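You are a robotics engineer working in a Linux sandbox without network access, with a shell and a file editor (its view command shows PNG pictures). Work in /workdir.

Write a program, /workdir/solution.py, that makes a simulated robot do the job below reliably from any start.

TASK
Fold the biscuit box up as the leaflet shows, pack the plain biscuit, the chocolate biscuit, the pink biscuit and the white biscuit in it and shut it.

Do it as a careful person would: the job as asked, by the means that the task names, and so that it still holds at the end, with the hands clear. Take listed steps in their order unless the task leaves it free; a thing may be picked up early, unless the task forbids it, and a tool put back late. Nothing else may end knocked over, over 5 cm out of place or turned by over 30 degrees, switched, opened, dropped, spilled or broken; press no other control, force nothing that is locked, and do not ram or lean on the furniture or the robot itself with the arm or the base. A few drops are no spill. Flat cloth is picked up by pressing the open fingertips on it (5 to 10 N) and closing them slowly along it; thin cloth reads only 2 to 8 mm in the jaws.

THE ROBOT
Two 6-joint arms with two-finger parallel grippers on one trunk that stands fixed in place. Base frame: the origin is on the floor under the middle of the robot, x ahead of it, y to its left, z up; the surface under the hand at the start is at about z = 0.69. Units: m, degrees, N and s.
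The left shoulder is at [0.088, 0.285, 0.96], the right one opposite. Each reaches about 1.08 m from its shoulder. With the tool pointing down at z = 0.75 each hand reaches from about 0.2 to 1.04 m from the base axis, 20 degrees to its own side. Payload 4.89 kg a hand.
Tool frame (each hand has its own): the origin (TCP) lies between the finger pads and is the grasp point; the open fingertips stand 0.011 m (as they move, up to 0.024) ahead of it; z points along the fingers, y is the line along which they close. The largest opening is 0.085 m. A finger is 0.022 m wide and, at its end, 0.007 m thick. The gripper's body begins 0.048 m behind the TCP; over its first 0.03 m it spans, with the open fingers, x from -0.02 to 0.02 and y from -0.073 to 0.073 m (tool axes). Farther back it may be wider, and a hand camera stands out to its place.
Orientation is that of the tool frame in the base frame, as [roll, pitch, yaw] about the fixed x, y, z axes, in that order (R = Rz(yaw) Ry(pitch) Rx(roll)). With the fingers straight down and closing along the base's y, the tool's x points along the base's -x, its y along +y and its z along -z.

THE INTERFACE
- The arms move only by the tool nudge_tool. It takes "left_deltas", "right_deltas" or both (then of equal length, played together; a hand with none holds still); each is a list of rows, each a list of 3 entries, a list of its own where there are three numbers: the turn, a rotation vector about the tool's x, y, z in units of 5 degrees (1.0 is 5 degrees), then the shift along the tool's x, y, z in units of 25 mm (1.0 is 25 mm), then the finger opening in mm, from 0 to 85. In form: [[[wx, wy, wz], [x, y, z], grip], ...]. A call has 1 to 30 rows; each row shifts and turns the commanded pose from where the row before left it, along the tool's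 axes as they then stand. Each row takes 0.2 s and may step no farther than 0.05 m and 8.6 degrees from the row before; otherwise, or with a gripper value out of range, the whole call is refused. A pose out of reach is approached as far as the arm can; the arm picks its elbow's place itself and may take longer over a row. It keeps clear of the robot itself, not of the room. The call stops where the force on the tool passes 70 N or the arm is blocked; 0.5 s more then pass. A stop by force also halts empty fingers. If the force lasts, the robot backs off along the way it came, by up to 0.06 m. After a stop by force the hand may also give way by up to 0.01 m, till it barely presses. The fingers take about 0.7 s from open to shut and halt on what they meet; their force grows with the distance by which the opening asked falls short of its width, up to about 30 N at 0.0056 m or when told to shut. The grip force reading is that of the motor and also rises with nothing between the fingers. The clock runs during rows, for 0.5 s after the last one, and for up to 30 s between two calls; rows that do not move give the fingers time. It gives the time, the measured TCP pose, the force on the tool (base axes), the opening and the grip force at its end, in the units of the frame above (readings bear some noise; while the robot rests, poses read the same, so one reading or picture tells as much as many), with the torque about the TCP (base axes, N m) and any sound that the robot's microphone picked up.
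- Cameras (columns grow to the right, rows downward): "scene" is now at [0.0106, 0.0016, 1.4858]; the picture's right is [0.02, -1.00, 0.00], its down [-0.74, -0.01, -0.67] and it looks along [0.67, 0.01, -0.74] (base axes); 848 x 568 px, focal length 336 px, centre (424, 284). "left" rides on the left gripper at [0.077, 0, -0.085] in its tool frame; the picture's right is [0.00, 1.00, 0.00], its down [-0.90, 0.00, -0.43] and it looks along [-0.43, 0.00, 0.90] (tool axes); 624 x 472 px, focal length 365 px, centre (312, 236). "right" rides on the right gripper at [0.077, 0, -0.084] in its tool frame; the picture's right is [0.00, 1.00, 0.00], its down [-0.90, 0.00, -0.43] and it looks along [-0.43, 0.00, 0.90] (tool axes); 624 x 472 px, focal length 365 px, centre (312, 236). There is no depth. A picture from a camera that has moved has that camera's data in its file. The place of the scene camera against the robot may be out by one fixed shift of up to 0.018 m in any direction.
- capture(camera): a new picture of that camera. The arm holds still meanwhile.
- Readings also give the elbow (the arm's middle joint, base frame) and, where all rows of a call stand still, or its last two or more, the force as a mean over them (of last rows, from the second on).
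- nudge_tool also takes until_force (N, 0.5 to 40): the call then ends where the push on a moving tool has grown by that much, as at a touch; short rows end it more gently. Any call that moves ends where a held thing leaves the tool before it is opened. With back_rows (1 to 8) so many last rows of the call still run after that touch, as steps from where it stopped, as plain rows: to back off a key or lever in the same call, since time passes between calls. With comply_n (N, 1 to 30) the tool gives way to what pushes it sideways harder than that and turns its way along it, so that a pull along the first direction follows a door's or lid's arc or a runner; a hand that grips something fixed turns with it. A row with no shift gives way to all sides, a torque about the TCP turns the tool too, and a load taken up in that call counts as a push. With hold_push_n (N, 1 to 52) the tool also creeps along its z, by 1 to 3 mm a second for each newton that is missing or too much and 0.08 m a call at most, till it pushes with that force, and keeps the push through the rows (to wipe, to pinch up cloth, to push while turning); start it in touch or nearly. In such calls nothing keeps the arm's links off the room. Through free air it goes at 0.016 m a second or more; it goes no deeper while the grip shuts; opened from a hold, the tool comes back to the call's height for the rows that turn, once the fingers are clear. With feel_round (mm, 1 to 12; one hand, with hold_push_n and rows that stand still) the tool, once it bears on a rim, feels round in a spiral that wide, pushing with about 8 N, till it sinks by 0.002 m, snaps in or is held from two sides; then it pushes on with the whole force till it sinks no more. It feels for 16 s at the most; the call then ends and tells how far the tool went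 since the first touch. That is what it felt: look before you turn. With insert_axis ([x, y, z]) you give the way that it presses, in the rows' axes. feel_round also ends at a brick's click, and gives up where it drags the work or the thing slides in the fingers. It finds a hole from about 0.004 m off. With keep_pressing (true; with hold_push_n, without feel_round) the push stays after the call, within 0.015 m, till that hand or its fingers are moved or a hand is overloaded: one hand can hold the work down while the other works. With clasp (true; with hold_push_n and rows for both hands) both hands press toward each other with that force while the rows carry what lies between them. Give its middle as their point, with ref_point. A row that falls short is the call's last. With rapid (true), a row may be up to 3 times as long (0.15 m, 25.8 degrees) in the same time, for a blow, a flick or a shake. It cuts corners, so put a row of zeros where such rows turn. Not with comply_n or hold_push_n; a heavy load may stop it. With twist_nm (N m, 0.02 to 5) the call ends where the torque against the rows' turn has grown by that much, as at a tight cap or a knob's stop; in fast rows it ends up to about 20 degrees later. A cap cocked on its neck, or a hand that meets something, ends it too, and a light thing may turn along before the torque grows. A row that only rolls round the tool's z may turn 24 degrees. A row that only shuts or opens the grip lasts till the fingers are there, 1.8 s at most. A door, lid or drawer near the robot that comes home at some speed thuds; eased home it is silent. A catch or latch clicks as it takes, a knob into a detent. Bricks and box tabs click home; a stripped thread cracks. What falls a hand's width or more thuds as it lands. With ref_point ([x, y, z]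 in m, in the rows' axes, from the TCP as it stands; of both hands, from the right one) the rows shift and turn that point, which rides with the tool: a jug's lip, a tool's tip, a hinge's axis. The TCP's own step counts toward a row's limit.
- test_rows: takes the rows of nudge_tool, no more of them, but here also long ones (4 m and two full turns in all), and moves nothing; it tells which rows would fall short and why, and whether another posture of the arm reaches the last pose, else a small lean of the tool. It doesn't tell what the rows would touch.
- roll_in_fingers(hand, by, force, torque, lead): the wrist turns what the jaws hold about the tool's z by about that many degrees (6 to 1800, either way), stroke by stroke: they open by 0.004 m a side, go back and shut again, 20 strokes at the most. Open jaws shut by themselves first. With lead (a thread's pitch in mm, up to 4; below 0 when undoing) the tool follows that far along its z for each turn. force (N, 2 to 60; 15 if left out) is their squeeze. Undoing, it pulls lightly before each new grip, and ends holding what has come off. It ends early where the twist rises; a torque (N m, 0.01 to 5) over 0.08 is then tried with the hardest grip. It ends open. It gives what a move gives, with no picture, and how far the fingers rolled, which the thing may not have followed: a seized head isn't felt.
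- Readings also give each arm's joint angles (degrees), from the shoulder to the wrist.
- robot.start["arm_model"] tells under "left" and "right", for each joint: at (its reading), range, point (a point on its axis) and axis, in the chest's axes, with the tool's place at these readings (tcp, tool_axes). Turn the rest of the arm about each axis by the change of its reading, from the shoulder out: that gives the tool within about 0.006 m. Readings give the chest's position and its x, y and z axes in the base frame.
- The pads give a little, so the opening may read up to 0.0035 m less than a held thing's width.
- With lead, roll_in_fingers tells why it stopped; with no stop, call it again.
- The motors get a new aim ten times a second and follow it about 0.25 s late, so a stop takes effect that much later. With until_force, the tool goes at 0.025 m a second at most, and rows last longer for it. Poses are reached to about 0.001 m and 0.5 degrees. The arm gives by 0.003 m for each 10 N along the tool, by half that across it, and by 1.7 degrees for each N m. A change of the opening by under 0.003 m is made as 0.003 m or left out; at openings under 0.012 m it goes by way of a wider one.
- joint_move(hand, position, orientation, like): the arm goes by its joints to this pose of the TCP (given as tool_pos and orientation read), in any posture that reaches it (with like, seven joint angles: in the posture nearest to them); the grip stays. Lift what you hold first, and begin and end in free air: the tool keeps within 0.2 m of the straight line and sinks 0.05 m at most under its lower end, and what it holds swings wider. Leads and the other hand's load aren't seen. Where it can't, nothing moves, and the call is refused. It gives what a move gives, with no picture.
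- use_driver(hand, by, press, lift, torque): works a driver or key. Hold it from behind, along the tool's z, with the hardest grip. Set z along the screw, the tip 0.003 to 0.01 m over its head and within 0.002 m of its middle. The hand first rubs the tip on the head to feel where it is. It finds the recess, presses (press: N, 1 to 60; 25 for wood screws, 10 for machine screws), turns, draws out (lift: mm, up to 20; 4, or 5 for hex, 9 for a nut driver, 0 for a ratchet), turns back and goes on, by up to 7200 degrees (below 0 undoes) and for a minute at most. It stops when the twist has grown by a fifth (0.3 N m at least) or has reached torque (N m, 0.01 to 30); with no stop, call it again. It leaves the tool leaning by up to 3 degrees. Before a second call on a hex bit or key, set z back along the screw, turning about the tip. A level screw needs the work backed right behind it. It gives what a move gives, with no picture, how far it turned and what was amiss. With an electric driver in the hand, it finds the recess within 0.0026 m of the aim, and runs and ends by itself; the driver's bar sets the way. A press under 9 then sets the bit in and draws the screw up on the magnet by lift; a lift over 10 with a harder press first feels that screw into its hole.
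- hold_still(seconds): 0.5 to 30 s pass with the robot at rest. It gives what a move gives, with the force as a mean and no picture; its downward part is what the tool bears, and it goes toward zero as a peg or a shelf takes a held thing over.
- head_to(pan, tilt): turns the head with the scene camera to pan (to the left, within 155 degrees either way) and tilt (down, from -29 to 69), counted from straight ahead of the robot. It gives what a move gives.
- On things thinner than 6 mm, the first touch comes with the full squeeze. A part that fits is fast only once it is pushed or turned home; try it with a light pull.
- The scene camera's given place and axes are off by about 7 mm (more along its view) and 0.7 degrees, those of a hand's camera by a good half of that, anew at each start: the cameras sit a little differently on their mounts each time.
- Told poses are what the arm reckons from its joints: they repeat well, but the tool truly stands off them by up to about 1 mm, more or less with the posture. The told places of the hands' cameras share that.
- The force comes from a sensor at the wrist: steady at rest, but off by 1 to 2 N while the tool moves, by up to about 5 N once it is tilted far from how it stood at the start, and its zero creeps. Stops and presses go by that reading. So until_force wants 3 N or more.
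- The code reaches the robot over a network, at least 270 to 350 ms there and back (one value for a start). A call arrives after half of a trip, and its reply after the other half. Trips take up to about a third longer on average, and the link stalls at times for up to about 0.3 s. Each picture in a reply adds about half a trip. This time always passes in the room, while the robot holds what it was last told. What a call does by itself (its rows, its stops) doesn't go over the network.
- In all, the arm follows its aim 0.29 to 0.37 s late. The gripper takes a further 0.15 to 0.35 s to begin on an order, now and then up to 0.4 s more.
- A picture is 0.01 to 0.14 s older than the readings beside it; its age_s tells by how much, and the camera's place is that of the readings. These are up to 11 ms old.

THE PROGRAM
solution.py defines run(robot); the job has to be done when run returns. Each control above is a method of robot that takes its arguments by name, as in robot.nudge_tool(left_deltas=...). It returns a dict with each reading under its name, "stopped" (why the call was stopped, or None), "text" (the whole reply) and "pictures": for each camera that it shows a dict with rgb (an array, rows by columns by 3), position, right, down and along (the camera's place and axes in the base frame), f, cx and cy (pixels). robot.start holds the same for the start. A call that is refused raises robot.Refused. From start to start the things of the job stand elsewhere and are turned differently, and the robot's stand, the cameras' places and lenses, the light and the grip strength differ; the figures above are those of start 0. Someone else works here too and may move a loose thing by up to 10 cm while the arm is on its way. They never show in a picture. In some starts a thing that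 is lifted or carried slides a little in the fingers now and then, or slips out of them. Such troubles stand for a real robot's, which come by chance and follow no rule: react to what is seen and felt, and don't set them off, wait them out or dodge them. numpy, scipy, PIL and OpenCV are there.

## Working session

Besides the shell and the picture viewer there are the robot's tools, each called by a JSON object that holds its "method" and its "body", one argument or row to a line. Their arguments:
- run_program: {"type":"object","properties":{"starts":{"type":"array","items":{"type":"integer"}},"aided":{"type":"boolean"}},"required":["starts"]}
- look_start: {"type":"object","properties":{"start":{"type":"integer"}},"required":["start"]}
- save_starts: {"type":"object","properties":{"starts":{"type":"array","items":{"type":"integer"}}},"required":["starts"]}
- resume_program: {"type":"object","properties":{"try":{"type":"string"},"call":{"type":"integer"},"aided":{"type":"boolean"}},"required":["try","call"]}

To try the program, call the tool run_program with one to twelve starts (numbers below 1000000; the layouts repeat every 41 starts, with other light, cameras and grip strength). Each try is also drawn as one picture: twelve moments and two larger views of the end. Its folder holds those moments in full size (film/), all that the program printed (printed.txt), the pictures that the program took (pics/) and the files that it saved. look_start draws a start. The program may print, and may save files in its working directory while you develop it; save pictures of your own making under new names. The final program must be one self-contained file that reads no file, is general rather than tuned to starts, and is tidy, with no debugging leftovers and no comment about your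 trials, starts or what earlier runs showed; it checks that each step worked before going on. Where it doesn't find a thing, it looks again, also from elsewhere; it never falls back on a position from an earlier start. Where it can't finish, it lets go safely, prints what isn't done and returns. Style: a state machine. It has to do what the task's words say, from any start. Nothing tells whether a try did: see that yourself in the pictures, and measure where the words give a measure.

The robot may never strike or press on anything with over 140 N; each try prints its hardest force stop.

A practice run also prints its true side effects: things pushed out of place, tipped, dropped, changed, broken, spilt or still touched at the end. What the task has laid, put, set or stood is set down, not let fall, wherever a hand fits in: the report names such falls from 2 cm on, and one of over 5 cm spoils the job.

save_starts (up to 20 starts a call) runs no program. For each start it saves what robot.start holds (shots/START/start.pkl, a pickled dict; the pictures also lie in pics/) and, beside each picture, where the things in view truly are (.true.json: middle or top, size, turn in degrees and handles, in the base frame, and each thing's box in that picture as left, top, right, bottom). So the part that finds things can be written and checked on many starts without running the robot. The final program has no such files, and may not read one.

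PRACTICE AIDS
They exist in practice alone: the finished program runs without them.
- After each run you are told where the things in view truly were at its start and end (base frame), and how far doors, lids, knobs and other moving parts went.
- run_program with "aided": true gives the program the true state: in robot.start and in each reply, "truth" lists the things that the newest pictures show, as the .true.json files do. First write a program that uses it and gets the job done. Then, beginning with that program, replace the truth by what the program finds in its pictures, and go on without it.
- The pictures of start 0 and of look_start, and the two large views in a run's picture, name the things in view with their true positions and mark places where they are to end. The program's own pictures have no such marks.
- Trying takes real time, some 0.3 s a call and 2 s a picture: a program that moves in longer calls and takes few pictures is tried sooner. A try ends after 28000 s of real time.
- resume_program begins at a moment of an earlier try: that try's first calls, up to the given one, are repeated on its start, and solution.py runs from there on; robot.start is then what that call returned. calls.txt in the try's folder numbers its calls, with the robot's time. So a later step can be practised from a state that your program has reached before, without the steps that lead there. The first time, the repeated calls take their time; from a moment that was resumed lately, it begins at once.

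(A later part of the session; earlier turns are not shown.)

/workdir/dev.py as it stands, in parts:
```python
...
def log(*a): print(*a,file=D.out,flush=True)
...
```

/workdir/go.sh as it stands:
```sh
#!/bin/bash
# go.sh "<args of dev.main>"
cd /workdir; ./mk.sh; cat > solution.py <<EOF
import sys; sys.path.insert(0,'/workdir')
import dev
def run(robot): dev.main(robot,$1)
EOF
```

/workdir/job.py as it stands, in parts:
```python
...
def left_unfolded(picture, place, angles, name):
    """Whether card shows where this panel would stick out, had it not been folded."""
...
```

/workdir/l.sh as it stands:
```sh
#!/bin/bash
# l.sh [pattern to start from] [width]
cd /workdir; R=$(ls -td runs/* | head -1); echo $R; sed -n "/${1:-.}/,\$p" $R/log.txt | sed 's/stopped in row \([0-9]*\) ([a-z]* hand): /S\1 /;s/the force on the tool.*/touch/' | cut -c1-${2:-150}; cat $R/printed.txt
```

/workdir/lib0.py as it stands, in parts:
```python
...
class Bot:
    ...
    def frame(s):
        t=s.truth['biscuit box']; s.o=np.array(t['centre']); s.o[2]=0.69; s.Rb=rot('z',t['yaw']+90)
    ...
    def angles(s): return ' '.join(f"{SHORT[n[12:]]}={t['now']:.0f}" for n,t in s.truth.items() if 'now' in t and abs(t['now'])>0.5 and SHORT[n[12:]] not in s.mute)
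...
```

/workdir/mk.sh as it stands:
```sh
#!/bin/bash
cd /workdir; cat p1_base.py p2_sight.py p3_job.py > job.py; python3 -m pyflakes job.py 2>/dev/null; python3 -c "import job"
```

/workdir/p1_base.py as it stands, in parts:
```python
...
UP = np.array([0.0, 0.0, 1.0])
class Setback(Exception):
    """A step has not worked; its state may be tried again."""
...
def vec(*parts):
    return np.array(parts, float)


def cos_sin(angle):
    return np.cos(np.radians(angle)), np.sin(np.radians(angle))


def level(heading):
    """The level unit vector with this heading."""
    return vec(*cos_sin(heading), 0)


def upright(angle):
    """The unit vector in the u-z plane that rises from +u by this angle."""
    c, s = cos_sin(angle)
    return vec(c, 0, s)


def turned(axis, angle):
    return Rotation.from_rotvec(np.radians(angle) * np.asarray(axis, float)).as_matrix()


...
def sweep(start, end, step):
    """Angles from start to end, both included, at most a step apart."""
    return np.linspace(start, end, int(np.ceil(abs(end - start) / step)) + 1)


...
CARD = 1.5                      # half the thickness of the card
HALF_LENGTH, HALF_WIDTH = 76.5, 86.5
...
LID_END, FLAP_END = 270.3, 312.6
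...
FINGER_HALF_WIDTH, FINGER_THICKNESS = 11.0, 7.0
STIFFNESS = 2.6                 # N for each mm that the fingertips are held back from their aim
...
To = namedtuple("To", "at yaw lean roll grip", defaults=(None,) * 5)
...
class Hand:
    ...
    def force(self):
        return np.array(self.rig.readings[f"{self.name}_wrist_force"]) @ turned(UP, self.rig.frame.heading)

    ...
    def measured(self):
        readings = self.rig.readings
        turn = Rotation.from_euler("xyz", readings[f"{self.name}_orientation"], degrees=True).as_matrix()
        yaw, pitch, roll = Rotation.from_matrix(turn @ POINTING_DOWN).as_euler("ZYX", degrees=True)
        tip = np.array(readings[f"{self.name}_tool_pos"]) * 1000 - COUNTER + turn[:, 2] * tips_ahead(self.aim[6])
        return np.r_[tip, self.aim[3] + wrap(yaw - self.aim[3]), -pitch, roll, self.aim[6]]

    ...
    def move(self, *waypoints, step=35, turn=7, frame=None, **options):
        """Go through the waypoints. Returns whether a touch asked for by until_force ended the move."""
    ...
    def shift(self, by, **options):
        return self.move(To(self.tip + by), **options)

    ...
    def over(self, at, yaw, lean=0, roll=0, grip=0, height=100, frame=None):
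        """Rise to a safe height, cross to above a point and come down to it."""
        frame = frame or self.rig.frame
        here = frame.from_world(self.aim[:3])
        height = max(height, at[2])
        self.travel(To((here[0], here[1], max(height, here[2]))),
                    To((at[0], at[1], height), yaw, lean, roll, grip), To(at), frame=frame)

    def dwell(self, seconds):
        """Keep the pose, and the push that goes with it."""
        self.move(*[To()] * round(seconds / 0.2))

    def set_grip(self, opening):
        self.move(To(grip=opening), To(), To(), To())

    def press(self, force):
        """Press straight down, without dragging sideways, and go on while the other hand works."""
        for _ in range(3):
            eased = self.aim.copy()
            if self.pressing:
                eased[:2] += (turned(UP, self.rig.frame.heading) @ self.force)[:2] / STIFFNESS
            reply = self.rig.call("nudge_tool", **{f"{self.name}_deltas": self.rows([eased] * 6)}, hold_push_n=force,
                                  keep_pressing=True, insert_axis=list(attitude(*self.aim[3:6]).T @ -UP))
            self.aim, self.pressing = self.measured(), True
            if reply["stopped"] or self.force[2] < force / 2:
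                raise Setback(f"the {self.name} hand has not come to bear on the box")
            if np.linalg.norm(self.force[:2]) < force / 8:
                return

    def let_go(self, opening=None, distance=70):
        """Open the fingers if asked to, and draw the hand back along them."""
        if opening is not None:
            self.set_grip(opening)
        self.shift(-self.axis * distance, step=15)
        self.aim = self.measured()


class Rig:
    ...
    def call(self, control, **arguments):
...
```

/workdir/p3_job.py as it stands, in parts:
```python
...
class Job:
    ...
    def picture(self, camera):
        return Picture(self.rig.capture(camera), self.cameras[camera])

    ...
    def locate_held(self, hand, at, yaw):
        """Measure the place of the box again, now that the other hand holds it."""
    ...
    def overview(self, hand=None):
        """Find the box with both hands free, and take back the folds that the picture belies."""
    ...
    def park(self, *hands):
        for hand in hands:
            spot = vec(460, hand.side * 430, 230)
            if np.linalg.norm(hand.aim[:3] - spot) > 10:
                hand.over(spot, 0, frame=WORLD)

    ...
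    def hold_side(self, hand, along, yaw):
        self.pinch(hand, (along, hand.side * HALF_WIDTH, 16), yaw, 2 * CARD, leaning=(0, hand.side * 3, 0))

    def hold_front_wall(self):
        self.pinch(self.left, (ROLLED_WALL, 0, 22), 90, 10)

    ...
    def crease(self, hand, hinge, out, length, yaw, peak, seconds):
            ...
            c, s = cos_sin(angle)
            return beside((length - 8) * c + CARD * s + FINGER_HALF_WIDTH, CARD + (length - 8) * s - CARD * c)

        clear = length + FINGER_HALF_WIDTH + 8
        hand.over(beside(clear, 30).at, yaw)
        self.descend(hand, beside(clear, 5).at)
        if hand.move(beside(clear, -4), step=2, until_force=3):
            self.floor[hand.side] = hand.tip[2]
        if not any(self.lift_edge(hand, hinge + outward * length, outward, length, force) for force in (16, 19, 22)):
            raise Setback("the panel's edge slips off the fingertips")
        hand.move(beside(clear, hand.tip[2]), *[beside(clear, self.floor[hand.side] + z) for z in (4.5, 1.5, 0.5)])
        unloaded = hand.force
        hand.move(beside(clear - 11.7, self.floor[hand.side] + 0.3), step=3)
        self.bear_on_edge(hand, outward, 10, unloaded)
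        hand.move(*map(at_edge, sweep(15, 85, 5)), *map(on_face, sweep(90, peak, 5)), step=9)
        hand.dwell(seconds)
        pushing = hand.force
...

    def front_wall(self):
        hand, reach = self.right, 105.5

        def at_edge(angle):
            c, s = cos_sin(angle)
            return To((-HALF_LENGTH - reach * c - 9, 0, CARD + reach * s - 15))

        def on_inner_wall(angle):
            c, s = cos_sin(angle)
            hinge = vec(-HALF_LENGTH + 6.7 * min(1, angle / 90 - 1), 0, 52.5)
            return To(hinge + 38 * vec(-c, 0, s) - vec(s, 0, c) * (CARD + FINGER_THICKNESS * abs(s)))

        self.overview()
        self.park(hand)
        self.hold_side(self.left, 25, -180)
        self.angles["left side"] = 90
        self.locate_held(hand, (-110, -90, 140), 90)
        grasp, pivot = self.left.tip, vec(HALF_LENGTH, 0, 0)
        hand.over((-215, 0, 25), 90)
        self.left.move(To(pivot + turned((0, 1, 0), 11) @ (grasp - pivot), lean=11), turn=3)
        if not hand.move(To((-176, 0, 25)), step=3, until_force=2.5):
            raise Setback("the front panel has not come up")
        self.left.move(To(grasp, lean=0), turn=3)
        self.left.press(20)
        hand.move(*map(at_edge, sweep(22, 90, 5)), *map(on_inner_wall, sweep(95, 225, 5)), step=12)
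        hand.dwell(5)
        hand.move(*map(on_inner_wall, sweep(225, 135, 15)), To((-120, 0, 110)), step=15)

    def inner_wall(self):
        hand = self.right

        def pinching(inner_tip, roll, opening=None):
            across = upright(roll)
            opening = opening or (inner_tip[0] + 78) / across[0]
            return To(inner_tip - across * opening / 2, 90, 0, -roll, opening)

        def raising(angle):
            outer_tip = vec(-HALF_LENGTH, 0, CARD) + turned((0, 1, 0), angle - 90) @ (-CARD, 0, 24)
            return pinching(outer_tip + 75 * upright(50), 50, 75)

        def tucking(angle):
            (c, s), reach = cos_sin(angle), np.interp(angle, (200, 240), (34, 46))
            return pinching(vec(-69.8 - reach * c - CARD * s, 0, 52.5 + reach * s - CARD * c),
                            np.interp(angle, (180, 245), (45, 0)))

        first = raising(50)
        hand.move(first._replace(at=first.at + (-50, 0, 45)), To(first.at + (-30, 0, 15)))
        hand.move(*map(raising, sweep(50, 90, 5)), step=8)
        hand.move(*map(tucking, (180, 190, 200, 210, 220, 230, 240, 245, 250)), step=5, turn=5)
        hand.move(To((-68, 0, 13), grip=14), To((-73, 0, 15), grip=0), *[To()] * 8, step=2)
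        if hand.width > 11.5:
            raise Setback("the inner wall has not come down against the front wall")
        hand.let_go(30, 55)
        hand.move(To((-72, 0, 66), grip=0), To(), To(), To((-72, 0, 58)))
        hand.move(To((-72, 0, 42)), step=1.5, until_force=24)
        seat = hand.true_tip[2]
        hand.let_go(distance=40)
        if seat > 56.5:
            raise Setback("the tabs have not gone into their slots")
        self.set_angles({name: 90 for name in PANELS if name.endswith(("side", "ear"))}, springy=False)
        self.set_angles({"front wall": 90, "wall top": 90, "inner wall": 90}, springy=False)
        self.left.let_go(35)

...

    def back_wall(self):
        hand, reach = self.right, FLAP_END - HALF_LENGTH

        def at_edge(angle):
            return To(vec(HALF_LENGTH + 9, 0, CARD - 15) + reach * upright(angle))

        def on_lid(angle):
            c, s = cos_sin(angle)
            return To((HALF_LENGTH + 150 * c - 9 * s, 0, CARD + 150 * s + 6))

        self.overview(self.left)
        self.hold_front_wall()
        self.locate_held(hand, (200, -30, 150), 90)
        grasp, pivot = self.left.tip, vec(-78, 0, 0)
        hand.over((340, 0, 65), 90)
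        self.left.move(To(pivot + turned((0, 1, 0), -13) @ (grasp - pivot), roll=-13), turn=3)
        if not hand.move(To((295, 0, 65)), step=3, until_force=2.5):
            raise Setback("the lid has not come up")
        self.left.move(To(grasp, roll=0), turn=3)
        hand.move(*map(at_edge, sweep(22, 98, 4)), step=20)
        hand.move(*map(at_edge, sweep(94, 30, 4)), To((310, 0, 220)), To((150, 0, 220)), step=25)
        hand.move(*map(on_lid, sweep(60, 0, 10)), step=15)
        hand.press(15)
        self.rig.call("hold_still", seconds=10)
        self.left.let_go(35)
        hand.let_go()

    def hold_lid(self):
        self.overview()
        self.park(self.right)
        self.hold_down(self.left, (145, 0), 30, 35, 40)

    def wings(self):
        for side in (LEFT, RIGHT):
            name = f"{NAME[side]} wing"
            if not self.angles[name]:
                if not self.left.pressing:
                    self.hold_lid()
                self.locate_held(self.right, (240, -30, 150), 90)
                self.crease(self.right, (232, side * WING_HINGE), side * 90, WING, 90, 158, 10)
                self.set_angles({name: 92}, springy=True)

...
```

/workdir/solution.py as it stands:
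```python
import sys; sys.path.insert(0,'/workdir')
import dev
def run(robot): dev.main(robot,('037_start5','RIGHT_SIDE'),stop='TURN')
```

```bash
cd /workdir && ./l.sh
```

```text
runs/039_start5
== RIGHT_SIDE after call 9 t=0 
#10 locate:721 R(-39.7,0.2,169.0) F(0.7,-0.2,0.4) w0.0  
#11 locate:722 right  
   fit right err (-1.2,1.0,-0.1) 183 1.00 0.2 
#12 park:781 R(-42.2,-409.2,229.8) F(0.2,0.9,0.0) w0.0  
#13 hold_down:801 L(0.9,16.3,69.7) F(0.4,-1.8,-0.2) w0.0  
#14 hold_down:801 L(0.1,14.7,70.8) F(0.6,-1.7,-1.0) w0.0  
#15 hold_down:802 L(0.1,15.5,10.9) F(-0.1,-1.9,-0.2) w0.0  
#16 hold_down:803 L(0.6,15.6,6.4) F(-13.8,-2.4,41.8) w0.0  
#17 hold_down:803 L(0.6,15.6,6.4) F(0.9,-1.3,40.8) w0.0  
#18 locate_held:738 R(0.3,-139.8,111.5) F(0.2,0.4,-0.3) w0.0  
#19 locate_held:738 R(0.6,-140.9,109.5) F(0.5,0.5,-0.5) w0.0  
#20 locate_held:739 right  
   fit right err (-0.1,1.4,-0.1) 141 0.96 0.2 
#21 crease:886 R(0.2,-157.1,30.0) F(0.5,0.9,-0.6) w0.0  
#22 crease:887 R(0.7,-156.8,5.1) F(-0.1,0.5,-0.1) w0.0  
#23 crease:888 R(0.7,-156.8,0.5) F(0.2,0.2,1.4) w0.0  S5 touch
#24 lift_edge:857 R(0.1,-156.8,0.4) F(-0.5,1.0,0.9) w0.0  
#25 lift_edge:859 R(-0.3,-149.7,0.4) F(1.0,-10.0,3.1) w0.0  
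#26 lift_edge:861 R(-0.3,-149.7,0.4) F(0.6,-17.6,4.0) w0.0  
#27 lift_edge:864 R(-0.4,-149.0,6.3) F(0.9,-14.8,-0.8) w0.0 RS=7 
#28 lift_edge:864 R(-0.2,-147.2,15.2) F(0.6,-15.7,-0.3) w0.0 RS=16 
#29 lift_edge:864 R(-0.4,-138.7,24.4) F(0.2,1.1,-0.3) w0.0 RS=0 
#30 lift_edge:857 R(-0.1,-157.6,0.2) F(0.8,1.2,0.8) w0.0  
#31 lift_edge:859 R(-0.5,-149.3,0.4) F(-0.9,-8.2,2.5) w0.0  
#32 lift_edge:861 R(-0.5,-149.2,0.5) F(1.2,-20.0,3.6) w0.0  
#33 lift_edge:864 R(-0.6,-148.3,6.5) F(-0.4,-19.6,-0.3) w0.0 RS=7 
#34 lift_edge:864 R(-0.8,-146.5,15.3) F(-0.5,-17.4,0.4) w0.0 RS=17 
#35 lift_edge:864 R(-0.6,-142.7,24.9) F(-0.8,-15.3,3.2) w0.0 RS=29 
#36 crease:892 R(-0.6,-157.5,1.1) F(0.5,0.5,-0.7) w0.0 RS=9 
#37 crease:894 R(-0.4,-148.1,0.6) F(-0.2,-6.3,-0.4) w0.0  
#38 crease:895 R(-0.3,-147.9,1.0) F(0.7,-9.4,0.2) w0.0  
#39 crease:896 R(-0.1,-67.2,32.1) F(0.2,-4.0,4.1) w0.0 RS=137 RF=-4 RB=-4 
#40 crease:897 R(0.0,-66.8,31.7) F(0.4,-3.0,3.0) w0.0 RF=-6 RB=-6 
#41 crease:897 R(0.0,-66.8,31.7) F(0.5,-3.0,3.1) w0.0  
#42 crease:899 R(0.0,-127.6,70.5) F(-0.3,1.3,-0.4) w0.0 RS=82 RF=-1 RB=-1 
#43 fold_side:954 L(-16.5,40.7,48.6) F(0.2,-2.0,-1.4) w0.0 box(643,-57,2,-21,0) 
#44 park:781 L(-351.0,392.5,231.3) F(0.4,-0.2,-0.5) w0.0  
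#45 locate:721 R(-42.1,-1.4,170.5) F(-0.3,0.7,-0.7) w0.0  
#46 locate:721 R(-39.4,0.8,170.4) F(0.1,1.2,-0.6) w0.0  
#47 locate:722 right  
   fit right err (0.1,1.2,-0.0) 162 0.94 0.3 right side=83 
== ALIGN after call 47 t=116 RS=82 RF=-1 RB=-1
#48 pinch:814 R(0.1,-89.0,68.5) F(-0.6,1.8,-0.6) w37.6  
#49 pinch:815 R(0.2,-88.7,16.4) F(-0.4,0.9,0.0) w37.6  
#50 pinch:816 R(0.2,-86.3,17.7) F(0.1,1.1,0.0) w2.9 RS=90 
#51 bring_to:837 R(65.0,-178.6,16.8) F(0.2,0.7,-0.5) w2.9 box(640,-159,2,0,0) 
#52 bring_to:840 R(-0.3,-85.8,16.3) F(0.5,1.0,-0.4) w2.9  
#53 bring_to:841 R(-0.1,-85.9,15.4) F(0.1,0.8,-0.7) w34.8 RS=82 
#54 bring_to:841 R(-0.2,-85.9,85.9) F(0.9,1.0,-0.5) w34.8  
#55 locate:721 R(-39.8,0.2,170.5) F(0.8,0.5,-0.5) w0.0  
#56 locate:722 right  
   fit right err (-0.5,0.7,-0.3) 159 0.93 0.3 right side=83 
#57 park:781 R(-178.7,-272.4,230.1) F(0.5,1.4,-0.7) w0.0  
#58 locate:721 L(-29.8,0.9,170.7) F(0.1,0.3,0.2) w0.0  
#59 locate:722 left  
   fit left err (3.3,1.1,-0.1) 137 0.82 0.3 right side=87 
#60 calibrate:768 L(20.9,40.9,130.8) F(-0.5,-0.4,0.1) w0.0  
#61 calibrate:768 L(19.8,39.8,130.1) F(0.0,0.0,-0.1) w0.0  
#62 calibrate:769 left  
#63 calibrate:768 L(20.4,-40.0,130.2) F(-0.3,0.1,-0.4) w0.0  
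#64 calibrate:769 left  
   fit left err (0.7,-0.5,-0.2) 570 0.84 0.7 right side=83 (-4.2,-1.0,-3.7,-0.0,0.1,0.1)
== LEFT_SIDE after call 64 t=157 RS=82 RF=-1 RB=-1
#65 park:781 L(-183.6,588.5,229.8) F(-0.4,-0.6,0.0) w0.0  
#66 park:781 L(-181.9,589.4,229.9) F(-0.8,-0.6,-0.2) w0.0  
#67 locate:721 R(-40.6,0.3,169.3) F(0.1,0.9,-0.3) w0.0  
#68 locate:722 right  
   fit right err (-0.4,0.8,-0.4) 154 0.92 0.3 right side=83 
#69 hold_down:801 R(-1.1,-15.5,69.6) F(-0.7,0.8,-1.0) w0.0  
#70 hold_down:802 R(-0.9,-15.7,9.6) F(-0.8,1.6,-0.7) w0.0  
#71 hold_down:803 R(-0.9,-15.3,6.8) F(-11.8,2.4,42.3) w0.0  
#72 hold_down:803 R(-0.9,-15.3,6.9) F(3.2,2.2,41.5) w0.0  
#73 locate_held:738 L(0.0,140.0,111.3) F(-0.4,-0.2,0.2) w0.0  
#74 locate_held:739 left  
   fit left err (0.5,-1.5,-0.1) 144 0.97 0.2 right side=82 
#75 crease:886 L(-0.4,155.9,31.3) F(-0.1,-0.3,0.5) w0.0  
#76 crease:886 L(0.4,156.5,30.2) F(0.2,-0.3,0.3) w0.0  
#77 crease:887 L(0.3,157.5,5.3) F(-0.1,-0.2,0.5) w0.0  
#78 crease:888 L(1.0,156.8,-0.3) F(-1.4,-0.7,1.6) w0.0  S5 touch
#79 lift_edge:857 L(-0.3,157.3,-0.3) F(-0.5,-0.1,-0.3) w0.0  
#80 lift_edge:859 L(-0.4,149.6,-0.3) F(-0.9,9.4,1.9) w0.0  
#81 lift_edge:861 L(-0.3,149.5,-0.3) F(-1.3,15.4,2.9) w0.0  
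#82 lift_edge:864 L(-0.3,148.8,6.3) F(-0.4,13.6,-1.2) w0.0 LS=8 
#83 lift_edge:861 L(-0.2,148.7,6.4) F(-0.9,14.3,-1.3) w0.0  
#84 lift_edge:864 L(-0.3,147.0,14.0) F(-1.5,17.4,-0.2) w0.0 LS=16 
#85 lift_edge:864 L(0.0,142.7,24.5) F(-2.8,16.1,3.0) w0.0 LS=29 
#86 crease:892 L(0.1,157.4,0.6) F(-0.4,0.1,0.4) w0.0 LS=9 
#87 crease:894 L(-0.5,148.3,0.6) F(-0.5,8.6,0.9) w0.0  
#88 crease:896 L(-0.5,67.5,32.1) F(-0.6,4.8,4.7) w0.0 LS=136 LB=-2 LF=-2 
#89 crease:897 L(-0.5,66.9,31.6) F(-0.5,3.9,3.7) w0.0 LB=-5 LF=-5 
#90 crease:897 L(-0.5,66.9,31.6) F(-0.9,3.7,3.7) w0.0  
#91 crease:899 L(-1.0,126.8,70.9) F(-0.2,-0.1,-0.8) w0.0 LS=81 LF=-1 LB=-1 
#92 fold_side:954 R(-16.9,-39.2,51.1) F(-0.8,1.1,-2.0) w0.0 box(635,-164,2,0,0) 
#93 park:781 L(-181.4,592.2,228.7) F(-0.5,-0.5,0.3) w0.0  
#94 park:781 L(-181.3,590.0,230.0) F(-0.4,-0.0,-0.1) w0.0  
#95 locate:721 R(-39.9,0.5,169.3) F(-0.1,0.2,-0.6) w0.0  
#96 locate:722 right  
   fit right err (-0.2,1.2,-0.4) 126 0.82 0.5 left side=83 right side=83 
== EARS after call 96 t=243 RS=82 RF=-1 RB=-1 LS=81 LB=-1 LF=-1
#97 hold_down:801 R(0.6,-15.2,69.9) F(-0.7,1.1,-0.7) w0.0  
#98 hold_down:802 R(1.0,-15.6,10.0) F(-1.5,0.9,-1.6) w0.0  
#99 hold_down:803 R(0.8,-15.6,7.1) F(-10.6,1.1,43.2) w0.0  
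#100 hold_down:803 R(0.8,-15.5,7.2) F(-0.5,0.1,42.4) w0.0  
#101 locate_held:738 L(-0.8,140.8,127.3) F(-0.3,-0.0,0.1) w0.0  
#102 locate_held:738 L(-0.4,139.8,130.0) F(0.1,-0.1,-0.5) w0.0  
#103 locate_held:739 left  
   fit left err (0.6,-0.5,-0.2) 183 0.94 0.3 left side=81 right side=82 
#104 crease_ear:914 L(-113.6,140.1,74.2) F(0.2,-0.2,-0.1) w40.1  
#105 crease_ear:915 L(-113.3,139.9,30.4) F(-0.5,-0.2,-0.1) w40.1  
#106 crease_ear:916 L(-85.6,81.1,29.8) F(-2.0,-0.3,0.1) w40.1 LF=91 LS=91 
#107 crease_ear:919 L(-54.8,80.5,31.7) F(-0.8,-0.9,-0.2) w23.2 LF=148 LS=86 
#108 crease_ear:921 L(-54.8,80.5,30.2) F(-0.7,-0.8,0.0) w23.2  
#109 crease_ear:921 L(-54.8,80.5,30.2) F(-0.4,-0.5,-0.1) w23.2  
#110 crease_ear:922 L(-97.5,73.9,74.2) F(-0.6,0.4,-0.7) w40.5 LF=88 LS=82 
#111 crease_ear:914 L(113.6,139.5,74.8) F(-0.1,-0.1,-0.1) w40.5  
#112 crease_ear:915 L(113.4,138.9,29.9) F(-0.1,-0.1,-0.2) w40.5  
#113 crease_ear:916 L(86.1,80.2,29.8) F(1.4,-0.1,0.3) w40.5 LB=89 LS=90 
#114 crease_ear:919 L(54.4,80.4,31.4) F(0.1,-0.9,0.2) w16.7 LB=155 
#115 crease_ear:921 L(55.0,79.7,29.8) F(-0.2,-0.6,-0.2) w22.8 LB=147 LS=86 
#116 crease_ear:921 L(55.0,79.7,29.8) F(-0.4,-0.6,0.2) w22.8  
#117 crease_ear:922 L(97.4,73.0,73.4) F(0.0,-0.2,-0.2) w40.1 LB=83 LS=82 
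#118 ears:979 R(-14.1,-40.0,52.4) F(-1.0,1.3,-1.7) w0.0 box(631,-168,1,0,0) 
#119 park:781 L(-177.6,593.1,233.4) F(0.2,-0.8,-0.4) w0.0  
#120 park:781 L(-177.3,594.0,230.3) F(0.0,-0.1,0.4) w0.0  
#121 locate:721 R(-39.8,0.2,169.8) F(-0.1,0.3,-0.6) w0.0  
#122 locate:722 right  
   fit right err (-0.4,0.4,-0.2) 158 0.90 0.3 left back ear=88 left front ear=88 left side=83 right side=83 
#123 park:781 R(-170.2,-263.0,230.6) F(-0.4,0.7,-1.0) w0.0  
#124 hold_down:801 L(-2.3,13.9,70.6) F(-1.3,-1.4,-1.0) w0.0  
#125 hold_down:801 L(1.1,15.6,69.4) F(-1.4,-1.5,-1.1) w0.0  
#126 hold_down:802 L(1.0,15.6,10.0) F(-1.2,-1.7,-0.1) w0.0  
#127 hold_down:803 L(1.2,15.4,6.3) F(-12.2,4.9,42.7) w0.0  
#128 hold_down:803 L(1.1,15.4,6.4) F(0.2,-0.6,42.5) w0.0  
#129 locate_held:738 R(-0.2,-140.1,130.5) F(-0.8,0.5,-0.7) w0.0  
#130 locate_held:739 right  
   fit right err (-0.7,2.3,-0.3) 108 0.89 0.3 left back ear=88 left front ear=88 left side=82 right side=81 
#131 crease_ear:914 R(-112.9,-140.3,73.6) F(-0.5,0.8,-1.3) w40.1  
#132 crease_ear:915 R(-113.2,-140.0,30.1) F(0.4,0.5,-1.1) w40.1  
#133 crease_ear:916 R(-86.0,-81.1,29.7) F(-1.6,0.2,-1.2) w40.1 RF=87 RS=90 
#134 crease_ear:919 R(-55.0,-80.5,31.8) F(0.5,0.5,-1.4) w23.2 RF=145 RS=88 
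#135 crease_ear:921 R(-55.1,-80.5,30.3) F(0.4,0.4,-1.2) w23.2  
#136 crease_ear:921 R(-55.1,-80.5,30.3) F(0.5,0.2,-1.0) w23.2  
#137 crease_ear:922 R(-98.3,-73.9,73.3) F(-0.8,0.7,-1.5) w40.1 RF=86 RS=82 
#138 crease_ear:914 R(113.7,-139.5,74.9) F(-0.5,0.2,-0.4) w40.1  
#139 crease_ear:915 R(113.8,-139.2,29.4) F(-0.1,-0.0,-1.0) w40.1  
#140 crease_ear:916 R(85.5,-80.2,30.1) F(1.1,0.7,-1.0) w40.1 RB=93 RS=90 
#141 crease_ear:919 R(54.9,-80.1,31.3) F(-0.9,0.1,-1.4) w23.6 RB=148 RS=88 
#142 crease_ear:921 R(55.0,-80.0,29.8) F(-0.9,0.2,-1.3) w23.6  
#143 crease_ear:921 R(55.0,-80.0,29.8) F(-0.7,0.2,-1.2) w23.6  
#144 crease_ear:922 R(98.2,-73.3,73.5) F(-0.1,0.1,-1.5) w40.5 RB=88 RS=82 
#145 ears:979 L(-13.7,43.4,46.9) F(-1.1,-1.5,-1.2) w0.0 box(625,-160,2,0,0) 
#146 park:781 L(-173.4,594.3,233.3) F(-0.1,-0.2,-0.2) w0.0  
#147 park:781 L(-173.6,595.5,229.9) F(0.0,0.0,-0.1) w0.0  
#148 locate:721 R(-39.4,-0.1,172.0) F(-0.5,-0.8,-1.3) w0.0  
#149 locate:722 right  
   fit right err (0.4,0.6,-0.6) 178 0.96 0.3 left back ear=88 left front ear=88 left side=83 right back ear=89 right front ear=88 right side=83 
== FRONT_WALL after call 149 t=420 RS=82 RF=86 RB=88 LS=82 LB=83 LF=88
#150 park:781 R(-162.5,-272.2,231.9) F(-0.2,0.3,-1.3) w0.0  
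#151 park:781 R(-162.4,-271.8,229.7) F(-0.1,-0.3,-1.1) w0.0  
#152 pinch:814 L(23.5,88.0,70.3) F(-0.5,-0.5,0.2) w38.0  
#153 pinch:814 L(25.4,89.7,69.5) F(-0.6,-0.4,-0.4) w38.0  
#154 pinch:815 L(25.1,89.5,15.4) F(-0.1,0.1,-0.1) w38.0  
#155 pinch:816 L(25.7,87.5,17.7) F(-0.4,-0.0,0.8) w2.9 box(625,-158,2,0,0) LS=90 
#156 locate_held:738 R(-109.3,-91.0,139.3) F(-0.5,-0.4,-0.7) w0.0  
#157 locate_held:739 right  
   fit right err (-0.9,0.7,-0.7) 150 0.97 0.3 left back ear=86 left front ear=88 left side=89 right back ear=88 right front ear=88 right side=82 
#158 front_wall:1000 R(-214.7,-1.0,23.0) F(-0.6,-0.2,-0.9) w0.0  
#159 front_wall:1000 R(-214.6,-0.1,25.5) F(-0.1,-0.5,-1.1) w0.0  
#160 front_wall:1001 L(30.9,85.5,25.6) F(0.2,0.2,2.7) w2.9 box(626,-159,17,0,11) BW=11 
#161 front_wall:1002 R(-190.0,-0.6,25.6) F(-0.6,0.1,-2.0) w0.0  S10 touch
#162 front_wall:1004 L(26.5,85.8,17.1) F(-0.8,0.7,2.0) w2.9 box(625,-159,3,0,1) BW=1 
#163 front_wall:1005 L(27.4,85.2,16.1) F(-3.7,3.6,19.8) w2.9 box(626,-160,1,0,0) 
#164 front_wall:1005 L(27.5,85.3,16.0) F(-0.8,-0.7,21.1) w2.9  
#165 front_wall:1006 R(-35.2,-0.5,66.1) F(0.0,-0.1,-1.1) w0.0  
#166 front_wall:1006 R(-38.5,-0.3,31.0) F(0.1,-0.5,-1.0) w0.0  
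#167 front_wall:1007 R(-38.5,-0.4,31.1) F(0.2,-0.4,-0.9) w0.0  
#168 front_wall:1008 R(-120.5,-0.5,110.3) F(-0.3,0.2,-1.4) w0.0  
== INNER_WALL after call 168 t=478 RS=82 RF=86 RB=88 LS=90 LB=83 LF=88 BW=1
#169 inner_wall:1028 R(-91.9,-0.0,56.7) F(-1.3,-0.7,-2.8) w75.2  
#170 inner_wall:1029 R(-53.7,0.2,54.7) F(-1.7,-1.1,-3.3) w75.2  
#171 inner_wall:1030 R(-65.1,0.0,19.8) F(-0.4,-0.1,-1.1) w25.3  
#172 inner_wall:1031 R(-72.9,-0.2,15.4) F(-0.3,0.2,-1.2) w0.0  
#173 inner_wall:1034 R(-72.8,-0.1,15.1) F(-0.6,0.2,-1.3) w30.0  
#174 inner_wall:1034 R(-73.4,-0.4,70.8) F(-0.1,-0.1,-1.6) w30.0  
#175 inner_wall:1035 R(-71.8,-0.2,58.4) F(-0.9,-0.4,-1.3) w0.0  
#176 inner_wall:1036 R(-72.0,0.2,41.3) F(-0.1,0.2,-0.3) w0.0  
#177 inner_wall:1038 R(-72.2,0.0,81.4) F(0.2,-0.5,-1.4) w0.0  
#178 inner_wall:1043 L(24.5,87.2,2.6) F(-0.2,0.2,-0.3) w34.8 LS=82 
#179 inner_wall:1043 L(24.8,87.1,73.5) F(-0.5,-0.2,-1.1) w34.8  
== TURN after call 179 t=507 RS=82 RF=86 RB=88 LS=82 LB=83 LF=88 BW=1
== END 179 t=507 RS=82 RF=86 RB=88 LS=82 LB=83 LF=88 BW=1
```

```bash
cd /workdir && python3 - <<'E'
s=open('p1_base.py').read()
s=s.replace('''        if opening is not None:
            self.set_grip(opening)
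        self.shift(-self.axis''','''        if self.pressing:
            self.shift(UP * self.force[2] / STIFFNESS, step=5)
            self.aim = self.measured()
        if opening is not None:
            self.set_grip(opening)
        self.shift(-self.axis''')
s=s.replace('"""Open the fingers if asked to, and draw','"""Ease the push, open the fingers if asked to, and draw')
open('p1_base.py','w').write(s)
s=open('p3_job.py').read()
s=s.replace("for force in (16, 19, 22))","for force in (19, 22, 24))")
a=s.index('    def front_wall(self):'); b=s.index('    def inner_wall(self):')
s=s[:a]+'''    def hold_left_side(self):
        self.overview()
        self.park(self.right)
        self.hold_side(self.left, 25, -180)
        self.angles["left side"] = 90
        self.locate_held(self.right, (-110, -90, 140), 90)

    @staticmethod
    def under_edge(end, reach, angle):
        """The finger as a ramp under the far edge of what hangs on the front (-1) or back (1) of the base."""
        (c, s), roll = cos_sin(angle), np.interp(angle, (20, 60), (35, 0))
        edge = vec(HALF_LENGTH + reach * c + CARD * s, 0, CARD + reach * s - CARD * c)
        tip = edge - 14 * upright(90 - roll) + 8 * upright(-roll)
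        return To(tip * (end, 1, 1), 90, 0, end * roll)

    def slip_under(self, end, reach, angle, pivot, tilt):
        """Tip the box with the left hand, slide a finger under its raised end, and set the box down again."""
        ramp, grasp = self.under_edge(end, reach, angle), self.left.tip
        self.right.over(ramp.at + (end * 40, 0, 0), *ramp[1:4])
        lean, roll = tilt * level(90 + end * 90 - (self.left.aim[3] - self.rig.frame.heading))[:2] * -1
        self.left.move(To(pivot + turned((0, 1, 0), -end * tilt) @ (grasp - pivot), None, lean, roll), turn=3)
        self.right.move(ramp, step=10)
        self.left.move(To(grasp, None, 0, 0), turn=3)

    def front_wall(self):
        hand, reach = self.right, 106.7

        def on_inner_wall(angle):
            c, s = cos_sin(angle)
            hinge = vec(-HALF_LENGTH + 6.7 * min(1, angle / 90 - 1), 0, 52.5)
            return To(hinge + 38 * vec(-c, 0, s) - vec(s, 0, c) * (CARD + FINGER_THICKNESS * abs(s)))

        self.hold_left_side()
        self.slip_under(-1, reach, 20, vec(HALF_LENGTH, 0, 0), 12)
        self.left.press(20)
        hand.move(*[self.under_edge(-1, reach, angle) for angle in sweep(20, 90, 5)], step=12)
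        hand.move(*map(on_inner_wall, sweep(95, 225, 5)), step=12)
        hand.dwell(5)
        pushing = hand.force
        hand.move(*map(on_inner_wall, sweep(225, 135, 15)), To((-120, 0, 110)), step=15)
        if np.linalg.norm(pushing - hand.force) < 2:
            raise Setback("the front panel has slipped off the finger")

'''+s[b:]
s=s.replace("lean, roll = tilt * level(90 + end * 90 - (self.left.aim[3] - self.rig.frame.heading))[:2] * -1",
            "lean, roll, _ = end * tilt * level(self.rig.frame.heading - self.left.aim[3])")
s=s.replace('''        first = raising(50)
''','''        if not self.left.pressing:
            self.hold_left_side()
            self.left.press(20)
        first = raising(50)
''')
s=s.replace("if hand.width > 11.5:","if not 7 < hand.width < 11.5:").replace("if seat > 56.5:","if not 51 < seat < 56.5:")
a=s.index('    def back_wall(self):'); b=s.index('    def hold_lid(self):')
s=s[:a]+'''    def back_wall(self):
        hand, reach = self.right, FLAP_END - HALF_LENGTH

        def on_lid(angle):
            c, s = cos_sin(angle)
            return To((HALF_LENGTH + 150 * c - 9 * s, 0, CARD + 150 * s + 6), roll=0)

        self.overview(self.left)
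        self.hold_front_wall()
        self.locate_held(hand, (200, -30, 150), 90)
        self.slip_under(1, reach, 18, vec(-78, 0, 0), 13)
        hand.move(*[self.under_edge(1, reach, angle) for angle in sweep(18, 100, 4)], step=20)
        if left_unfolded(self.picture(hand.name), self.rig.frame, {**self.angles, "back wall": 90}, "back wall"):
            raise Setback("the lid has slipped off the finger")
        hand.move(*[self.under_edge(1, reach, angle) for angle in sweep(100, 20, 4)], step=25)
        hand.move(To((350, 0, 70)), To((350, 0, 220), roll=0), To((150, 0, 220)))
        hand.move(*map(on_lid, sweep(60, 0, 10)), step=15)
        hand.press(15)
        self.rig.call("hold_still", seconds=10)
        self.left.let_go(35)
        hand.let_go()

'''+s[b:]
open('p3_job.py','w').write(s)
E
cat > l.sh <<'E'
#!/bin/bash
# l.sh [pattern to start from] [regex of functions to drop] [run]
cd /workdir; R=${3:-$(ls -td runs/* | head -1)}; echo $R; sed -n "/${1:-.}/,\$p" $R/log.txt | sed 's/stopped in row \([0-9]*\) ([a-z]* hand): /S\1 /;s/the force on the tool.*/touch/;s/ w0.0 / /;s/\(left\|right\) \(front \|back \)\?\(side\|ear\)=[0-9]* //g' | grep -Ev "^#[0-9]+ (park|locate|locate_held|hold_down|calibrate${2:+|$2}):[0-9]+ ([LR]\([^)]*\) F\([^)]*\)( w[0-9.]+)?|left|right) *$" | cut -c1-150; cat $R/printed.txt
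E
./go.sh "('039_start5','FRONT_WALL'),stop='PACK'"
```

```text
(no output)
```

{"method": "resume_program", "body": {
  "try": "039_start5",
  "call": 149,
  "aided": true
}}

```text
start 5: the program ran to its end; ended at 489 s after 22 calls; force stops 0; side effects: box front is still touched; box roll is still touched; box inner is still touched; box left side is still touched; picture: runs/040_start5/film.png
truly, at the start (base frame, m): biscuit box middle [0.647, -0.064, 0.691], turned -111.0 degrees; plain biscuit middle [0.643, 0.148, 0.708], turned -15.0 degrees; biscuit box inside top [0.648, -0.065, 0.693], turned -111.0 degrees; chocolate biscuit middle [0.664, 0.231, 0.708], turned 35.0 degrees; pink biscuit middle [0.554, 0.174, 0.708], turned 85.0 degrees; white biscuit middle [0.575, 0.256, 0.708], turned 135.0 degrees; biscuit tray middle [0.61, 0.202, 0.694], turned 75.0 degrees; biscuit box right side middle [0.607, -0.169, 0.691], turned to -0.0 degrees (shut 90.0, open 0.0); biscuit box right back ear middle [0.702, -0.205, 0.691], turned to 0.0 degrees (shut 90.0, open 0.0); biscuit box back wall middle [0.742, -0.1, 0.691], turned to -0.0 degrees (shut 90.0, open 0.0); biscuit box left front ear middle [0.59, 0.077, 0.691], turned to -0.0 degrees (shut 90.0, open 0.0); biscuit box right front ear middle [0.511, -0.132, 0.691], turned to -0.0 degrees (shut 90.0, open 0.0); biscuit box right lid wing middle [0.8, -0.231, 0.691], turned to 0.0 degrees (shut 90.0, open 0.0); biscuit box front wall middle [0.551, -0.028, 0.691], turned to -0.0 degrees (shut 90.0, open 0.0); biscuit box lid middle [0.833, -0.135, 0.691], turned to 0.0 degrees (shut 90.0, open 0.0); box leaflet middle [0.864, 0.302, 0.823], turned -89.0 degrees
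truly, at the end (base frame, m): biscuit box middle [0.622, -0.161, 0.693], turned -91.0 degrees; plain biscuit middle [0.643, 0.148, 0.708], turned -15.0 degrees; biscuit box inside top [0.623, -0.161, 0.695], turned -91.0 degrees; chocolate biscuit middle [0.664, 0.231, 0.708], turned 35.0 degrees; pink biscuit middle [0.554, 0.174, 0.708], turned 85.0 degrees; white biscuit middle [0.575, 0.256, 0.708], turned 135.0 degrees; biscuit box inner wall middle [0.557, -0.159, 0.743], turned to 122.6 degrees (shut 90.0, open 0.0); biscuit box front wall middle [0.54, -0.159, 0.719], turned to 77.4 degrees (shut 90.0, open 0.0); biscuit box left side middle [0.623, -0.075, 0.718], turned to 92.0 degrees (shut 90.0, open 0.0); biscuit box wall top middle [0.533, -0.159, 0.748], turned to -2.0 degrees (shut 90.0, open 0.0); biscuit box left front ear middle [0.553, -0.103, 0.718], turned to 97.4 degrees (shut 90.0, open 0.0); biscuit box left back ear middle [0.7, -0.105, 0.716], turned to 82.4 degrees (shut 90.0, open 0.0); biscuit box right front ear middle [0.551, -0.216, 0.719], turned to 96.1 degrees (shut 90.0, open 0.0); biscuit box right side middle [0.62, -0.246, 0.72], turned to 91.9 degrees (shut 90.0, open 0.0); biscuit box back wall middle [0.724, -0.163, 0.693], turned to 0.6 degrees (shut 90.0, open 0.0); biscuit box lid middle [0.821, -0.164, 0.693], turned to 0.1 degrees (shut 90.0, open 0.0)
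truly, parts that move: biscuit box right side turns from 90 (shut) to 0 (open) degrees: -0 at the start, -0 to 137.8 on the way, 91.9 at the end; biscuit box right back ear turns from 90 (shut) to 0 (open) degrees: 0 at the start, -6.6 to 147.7 on the way, 87.8 at the end; biscuit box back wall turns from 90 (shut) to 0 (open) degrees: -0 at the start, -0.1 to 11.4 on the way, 0.6 at the end; biscuit box left front ear turns from 90 (shut) to 0 (open) degrees: -0 at the start, -5.3 to 147.6 on the way, 97.4 at the end; biscuit box right front ear turns from 90 (shut) to 0 (open) degrees: -0 at the start, -6.6 to 145.2 on the way, 96.1 at the end; biscuit box right lid wing turns from 90 (shut) to 0 (open) degrees: 0 at the start, 0 to 0 on the way, 0 at the end; biscuit box front wall turns from 90 (shut) to 0 (open) degrees: -0 at the start, -0 to 90.5 on the way, 77.4 at the end; biscuit box lid turns from 90 (shut) to 0 (open) degrees: 0 at the start, 0 to 0.1 on the way, 0.1 at the end
```

```bash
cd /workdir && ./l.sh
```

```text
runs/040_start5
== FRONT_WALL after call 149 t=0 RS=82 RF=86 RB=88 LS=82 LB=83 LF=88
#151 pinch:817 L(23.2,88.5,70.7) F(-0.1,-0.0,0.4) w36.9  
#152 pinch:817 L(25.3,89.8,69.0) F(-0.1,-0.5,0.0) w36.9  
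#153 pinch:818 L(24.9,89.9,15.6) F(-0.3,-0.5,0.0) w36.9  
#154 pinch:819 L(25.2,86.7,16.4) F(-0.2,0.3,-0.1) w2.9 LS=90 
   fit right err (-0.5,1.0,-0.7) 152 0.99 0.3 
#158 slip_under:1003 R(-215.8,0.6,20.2) F(-1.1,-1.1,-2.6)  
#159 slip_under:1005 L(30.0,85.5,26.2) F(1.1,-0.3,0.3) w2.9 box(626,-159,19,0,12) BW=11 
#160 slip_under:1006 R(-175.7,0.2,20.5) F(-1.3,-0.2,-1.4)  
#161 slip_under:1007 L(26.5,85.5,15.6) F(0.5,-0.2,3.9) w2.9 box(625,-159,3,0,1) IW=6 WT=7 FW=14 BW=1 
#162 front_wall:1019 L(27.0,85.0,15.1) F(-1.7,1.2,18.7) w3.2  
#163 front_wall:1020 R(-85.8,-0.1,95.4) F(-1.4,0.6,-1.6) box(626,-160,1,0,0) FW=84 RF=88 
#164 front_wall:1021 R(-36.2,0.1,34.0) F(1.2,0.1,4.9) IW=28 WT=98 FW=90 LF=92 RF=93 RS=90 
#165 front_wall:1022 R(-36.5,-0.0,33.6) F(0.8,0.3,4.0) LF=90 RF=90 
#166 front_wall:1024 R(-119.8,0.2,110.2) F(0.3,-0.1,-1.0) IW=14 WT=57 FW=52 RF=86 RS=82 
== INNER_WALL after call 166 t=474 RS=82 RF=86 RB=88 LS=90 LB=83 LF=90 BW=1 IW=14 WT=57 FW=52
#167 inner_wall:1049 R(-91.5,0.3,57.3) F(-1.0,0.2,-3.2) w75.2  
#168 inner_wall:1050 R(-54.9,0.3,55.2) F(-4.5,-0.8,-2.7) w75.6 FW=79 
#169 inner_wall:1051 R(-60.5,1.4,23.6) F(6.1,3.9,4.4) w46.7 box(628,-159,1,0,0) IW=120 LS=92 WT=-1 LF=100 RF=99 RS=92 
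#170 inner_wall:1052 R(-66.7,1.0,16.3) F(15.8,5.9,-1.4) w46.7 box(622,-161,3,-1,1) IW=122 LF=98 RF=96 
!! SETBACK the inner wall has not come down against the front wall
#171  scene  
== END 171 t=489 RS=92 RF=96 RB=88 LS=92 LB=83 LF=98 BW=1 IW=122 WT=-1 FW=79
```

```bash
cd /workdir && for r in 021 022 023; do echo $r; grep -E "^#[0-9]+ (b|back|front225|dwell|shut)" runs/${r}_start3/log.txt | sed 's/ \(LB\|RB\|LS\)=[0-9]*//g' | cut -c1-130; done; cat runs/024_start3/solution.py | head -20; ls runs/040_start5/pics | tail -3
```

```text
021
022
#1 b0 R(-116.9,0.7,55.0) F(1.0,-0.1,1.6) w60 WT=58 IW=36 FW=52 LF=88 RF=88 RS=82 box(1,0,1,y0,t0) 
#2 b1 R(-57.6,0.9,34.5) F(0.1,0.2,3.2) w60 WT=64 IW=39 FW=77 LF=89 RF=104 RS=85 box(1,0,1,y0,t0) 
#5 b210 R(-56.8,0.5,29.6) F(-0.6,-0.2,4.9) w46 IW=59 WT=64 FW=80 LF=89 RF=93 RS=92 box(3,0,1,y1,t0) 
#6 b250 R(-64.7,0.7,11.1) F(2.3,-0.3,0.3) w26 IW=73 FW=89 WT=89 LF=90 RF=90 RS=89 box(3,0,1,y1,t0) 
#7 dwell R(-64.6,0.7,11.5) F(2.4,0.0,0.2) w25 IW=72 FW=89 WT=89 LF=90 RF=90 RS=89 box(3,0,1,y1,t0) 
#9 shut R(-67.5,0.6,11.7) F(8.6,0.3,8.0) w15 IW=101 FW=89 WT=72 LF=90 RF=90 RS=89 box(3,0,1,y1,t0) 
#10 dwell R(-70.1,0.8,11.5) F(3.4,-0.3,8.5) w10 IW=108 FW=90 WT=72 LF=90 RF=90 RS=88 box(3,0,1,y1,t0) 
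#15 back R(-73.5,1.1,11.1) F(-3.9,0.6,8.2) w10 IW=106 FW=90 WT=74 LF=90 RF=90 RS=89 box(0,-1,1,y0,t0) 
023
#1 b0 R(-99.5,0.3,63.1) F(0.5,-0.2,1.4) w75 IW=15 WT=57 FW=52 RF=88 LF=88 RS=82 box(0,0,1,y0,t0) 
#2 b1 R(-54.8,0.2,55.1) F(-2.6,-0.4,0.9) w76 IW=15 WT=57 FW=84 LF=89 RF=88 RS=82 box(0,0,1,y0,t0) 
#4 b180 R(-56.7,0.5,34.3) F(0.5,-0.1,2.9) w60 WT=72 FW=87 IW=20 LF=89 RF=93 RS=86 box(0,0,1,y0,t0) 
#6 b210 R(-57.4,0.2,27.6) F(0.8,1.4,2.7) w44 WT=95 IW=23 FW=88 LF=90 RF=90 RS=90 box(1,0,1,y0,t0) 
#7 b250 R(-65.5,0.4,13.8) F(0.2,0.7,4.9) w24 IW=61 FW=89 WT=97 LF=90 RF=90 RS=90 box(1,0,1,y0,t0) 
#8 dwell R(-65.4,0.5,13.3) F(0.5,0.8,4.0) w24 IW=61 FW=89 WT=97 LF=90 RF=90 RS=90 box(1,0,1,y0,t0) 
#10 shut R(-68.5,0.5,13.0) F(5.9,0.4,10.1) w18 IW=87 FW=89 WT=80 LF=90 RF=90 RS=89 box(1,0,1,y0,t0) 
#11 dwell R(-68.9,0.6,13.0) F(5.3,0.5,9.8) w18 IW=90 FW=89 WT=79 LF=90 RF=90 RS=89 box(0,0,1,y0,t0) 
import sys; sys.path.insert(0,'/workdir')
from steps import *
def run(robot):
    b=Bot(robot); b.frame(); b.holder='left'; h='right'; v=0
    def inner(t,ri):
        c,n=unit(t); return V(-69.8-ri*c-1.5*n,v,52.5+ri*n-1.5*c)
    def pose(I,roll,w=None):
        y=V(unit(roll)[0],0,unit(roll)[1])
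        if w is None: w=(I[0]+78)/y[0]
        return (I-y*w/2,ori(90,0,-roll),w)
    b.path('b250',step=5,turn=5,**{h:[pose(inner(t,np.interp(t,(200,240),(34,46))),np.interp(t,(180,245),(45,0))) for t in (220,230,240,245,250)]})
    b.path('shut',step=2,**{h:[(V(-68,v,13),None,14),(V(-73,v,15),None,0)]}); b.dwell(h,1)
    if b.last['right_width']>0.012:
        for k in range(3): b.by(h,(-2,0,1.5),tag='more'); b.dwell(h,1)
    b.snap(h)
    seat(b)
    b.go('right',(0,-170,100)); b.snap('scene'); b.wait(5,'end')
200_right.png
215_scene.json
215_scene.png
```

```bash
cd /workdir && python3 - <<'E'
s=open('p3_job.py').read()
a=s.index('        def pinching(inner_tip'); b=s.index('        hand.move(To((-68, 0, 13)')
s=s[:a]+'''        def pinching(outer_tip, roll, opening):
            return To(outer_tip + upright(roll) * opening / 2, 90, 0, -roll, opening)

        def raising(angle):
            return pinching(vec(-74.5, 0, CARD) + turned((0, 1, 0), angle - 90) @ (-CARD, 0, 38), 55, 80)

        def tucking(angle, reach, roll):
            """The outer finger keeps the front wall upright while the inner one's tip bears on the inner wall."""
            c, s = cos_sin(angle)
            inner_tip = vec(-69.8 - reach * c - CARD * s, 0, 52.5 + reach * s - CARD * c)
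            opening = (inner_tip[0] - np.interp(angle, (220, 245), (-76, -77.5))) / upright(roll)[0]
            return pinching(inner_tip - upright(roll) * opening, roll, opening)

        if not self.left.pressing:
            self.hold_left_side()
            self.left.press(20)
        first = raising(45)
        hand.move(first._replace(at=first.at + (-50, 0, 45)), To(first.at + (-30, 0, 15)))
        hand.move(*map(raising, sweep(45, 90, 5)), step=8)
        for tuck in [(128, 40, 55), (150, 29, 50), (180, 27, 40), (200, 31, 27), (220, 38, 14), (240, 46, 0), (250, 46, 0)]:
            hand.move(tucking(*tuck), step=4, turn=4)
'''+s[b:]
open('p3_job.py','w').write(s)
E
./go.sh "('040_start5','INNER_WALL'),stop='PACK'"
```

```text
(no output)
```

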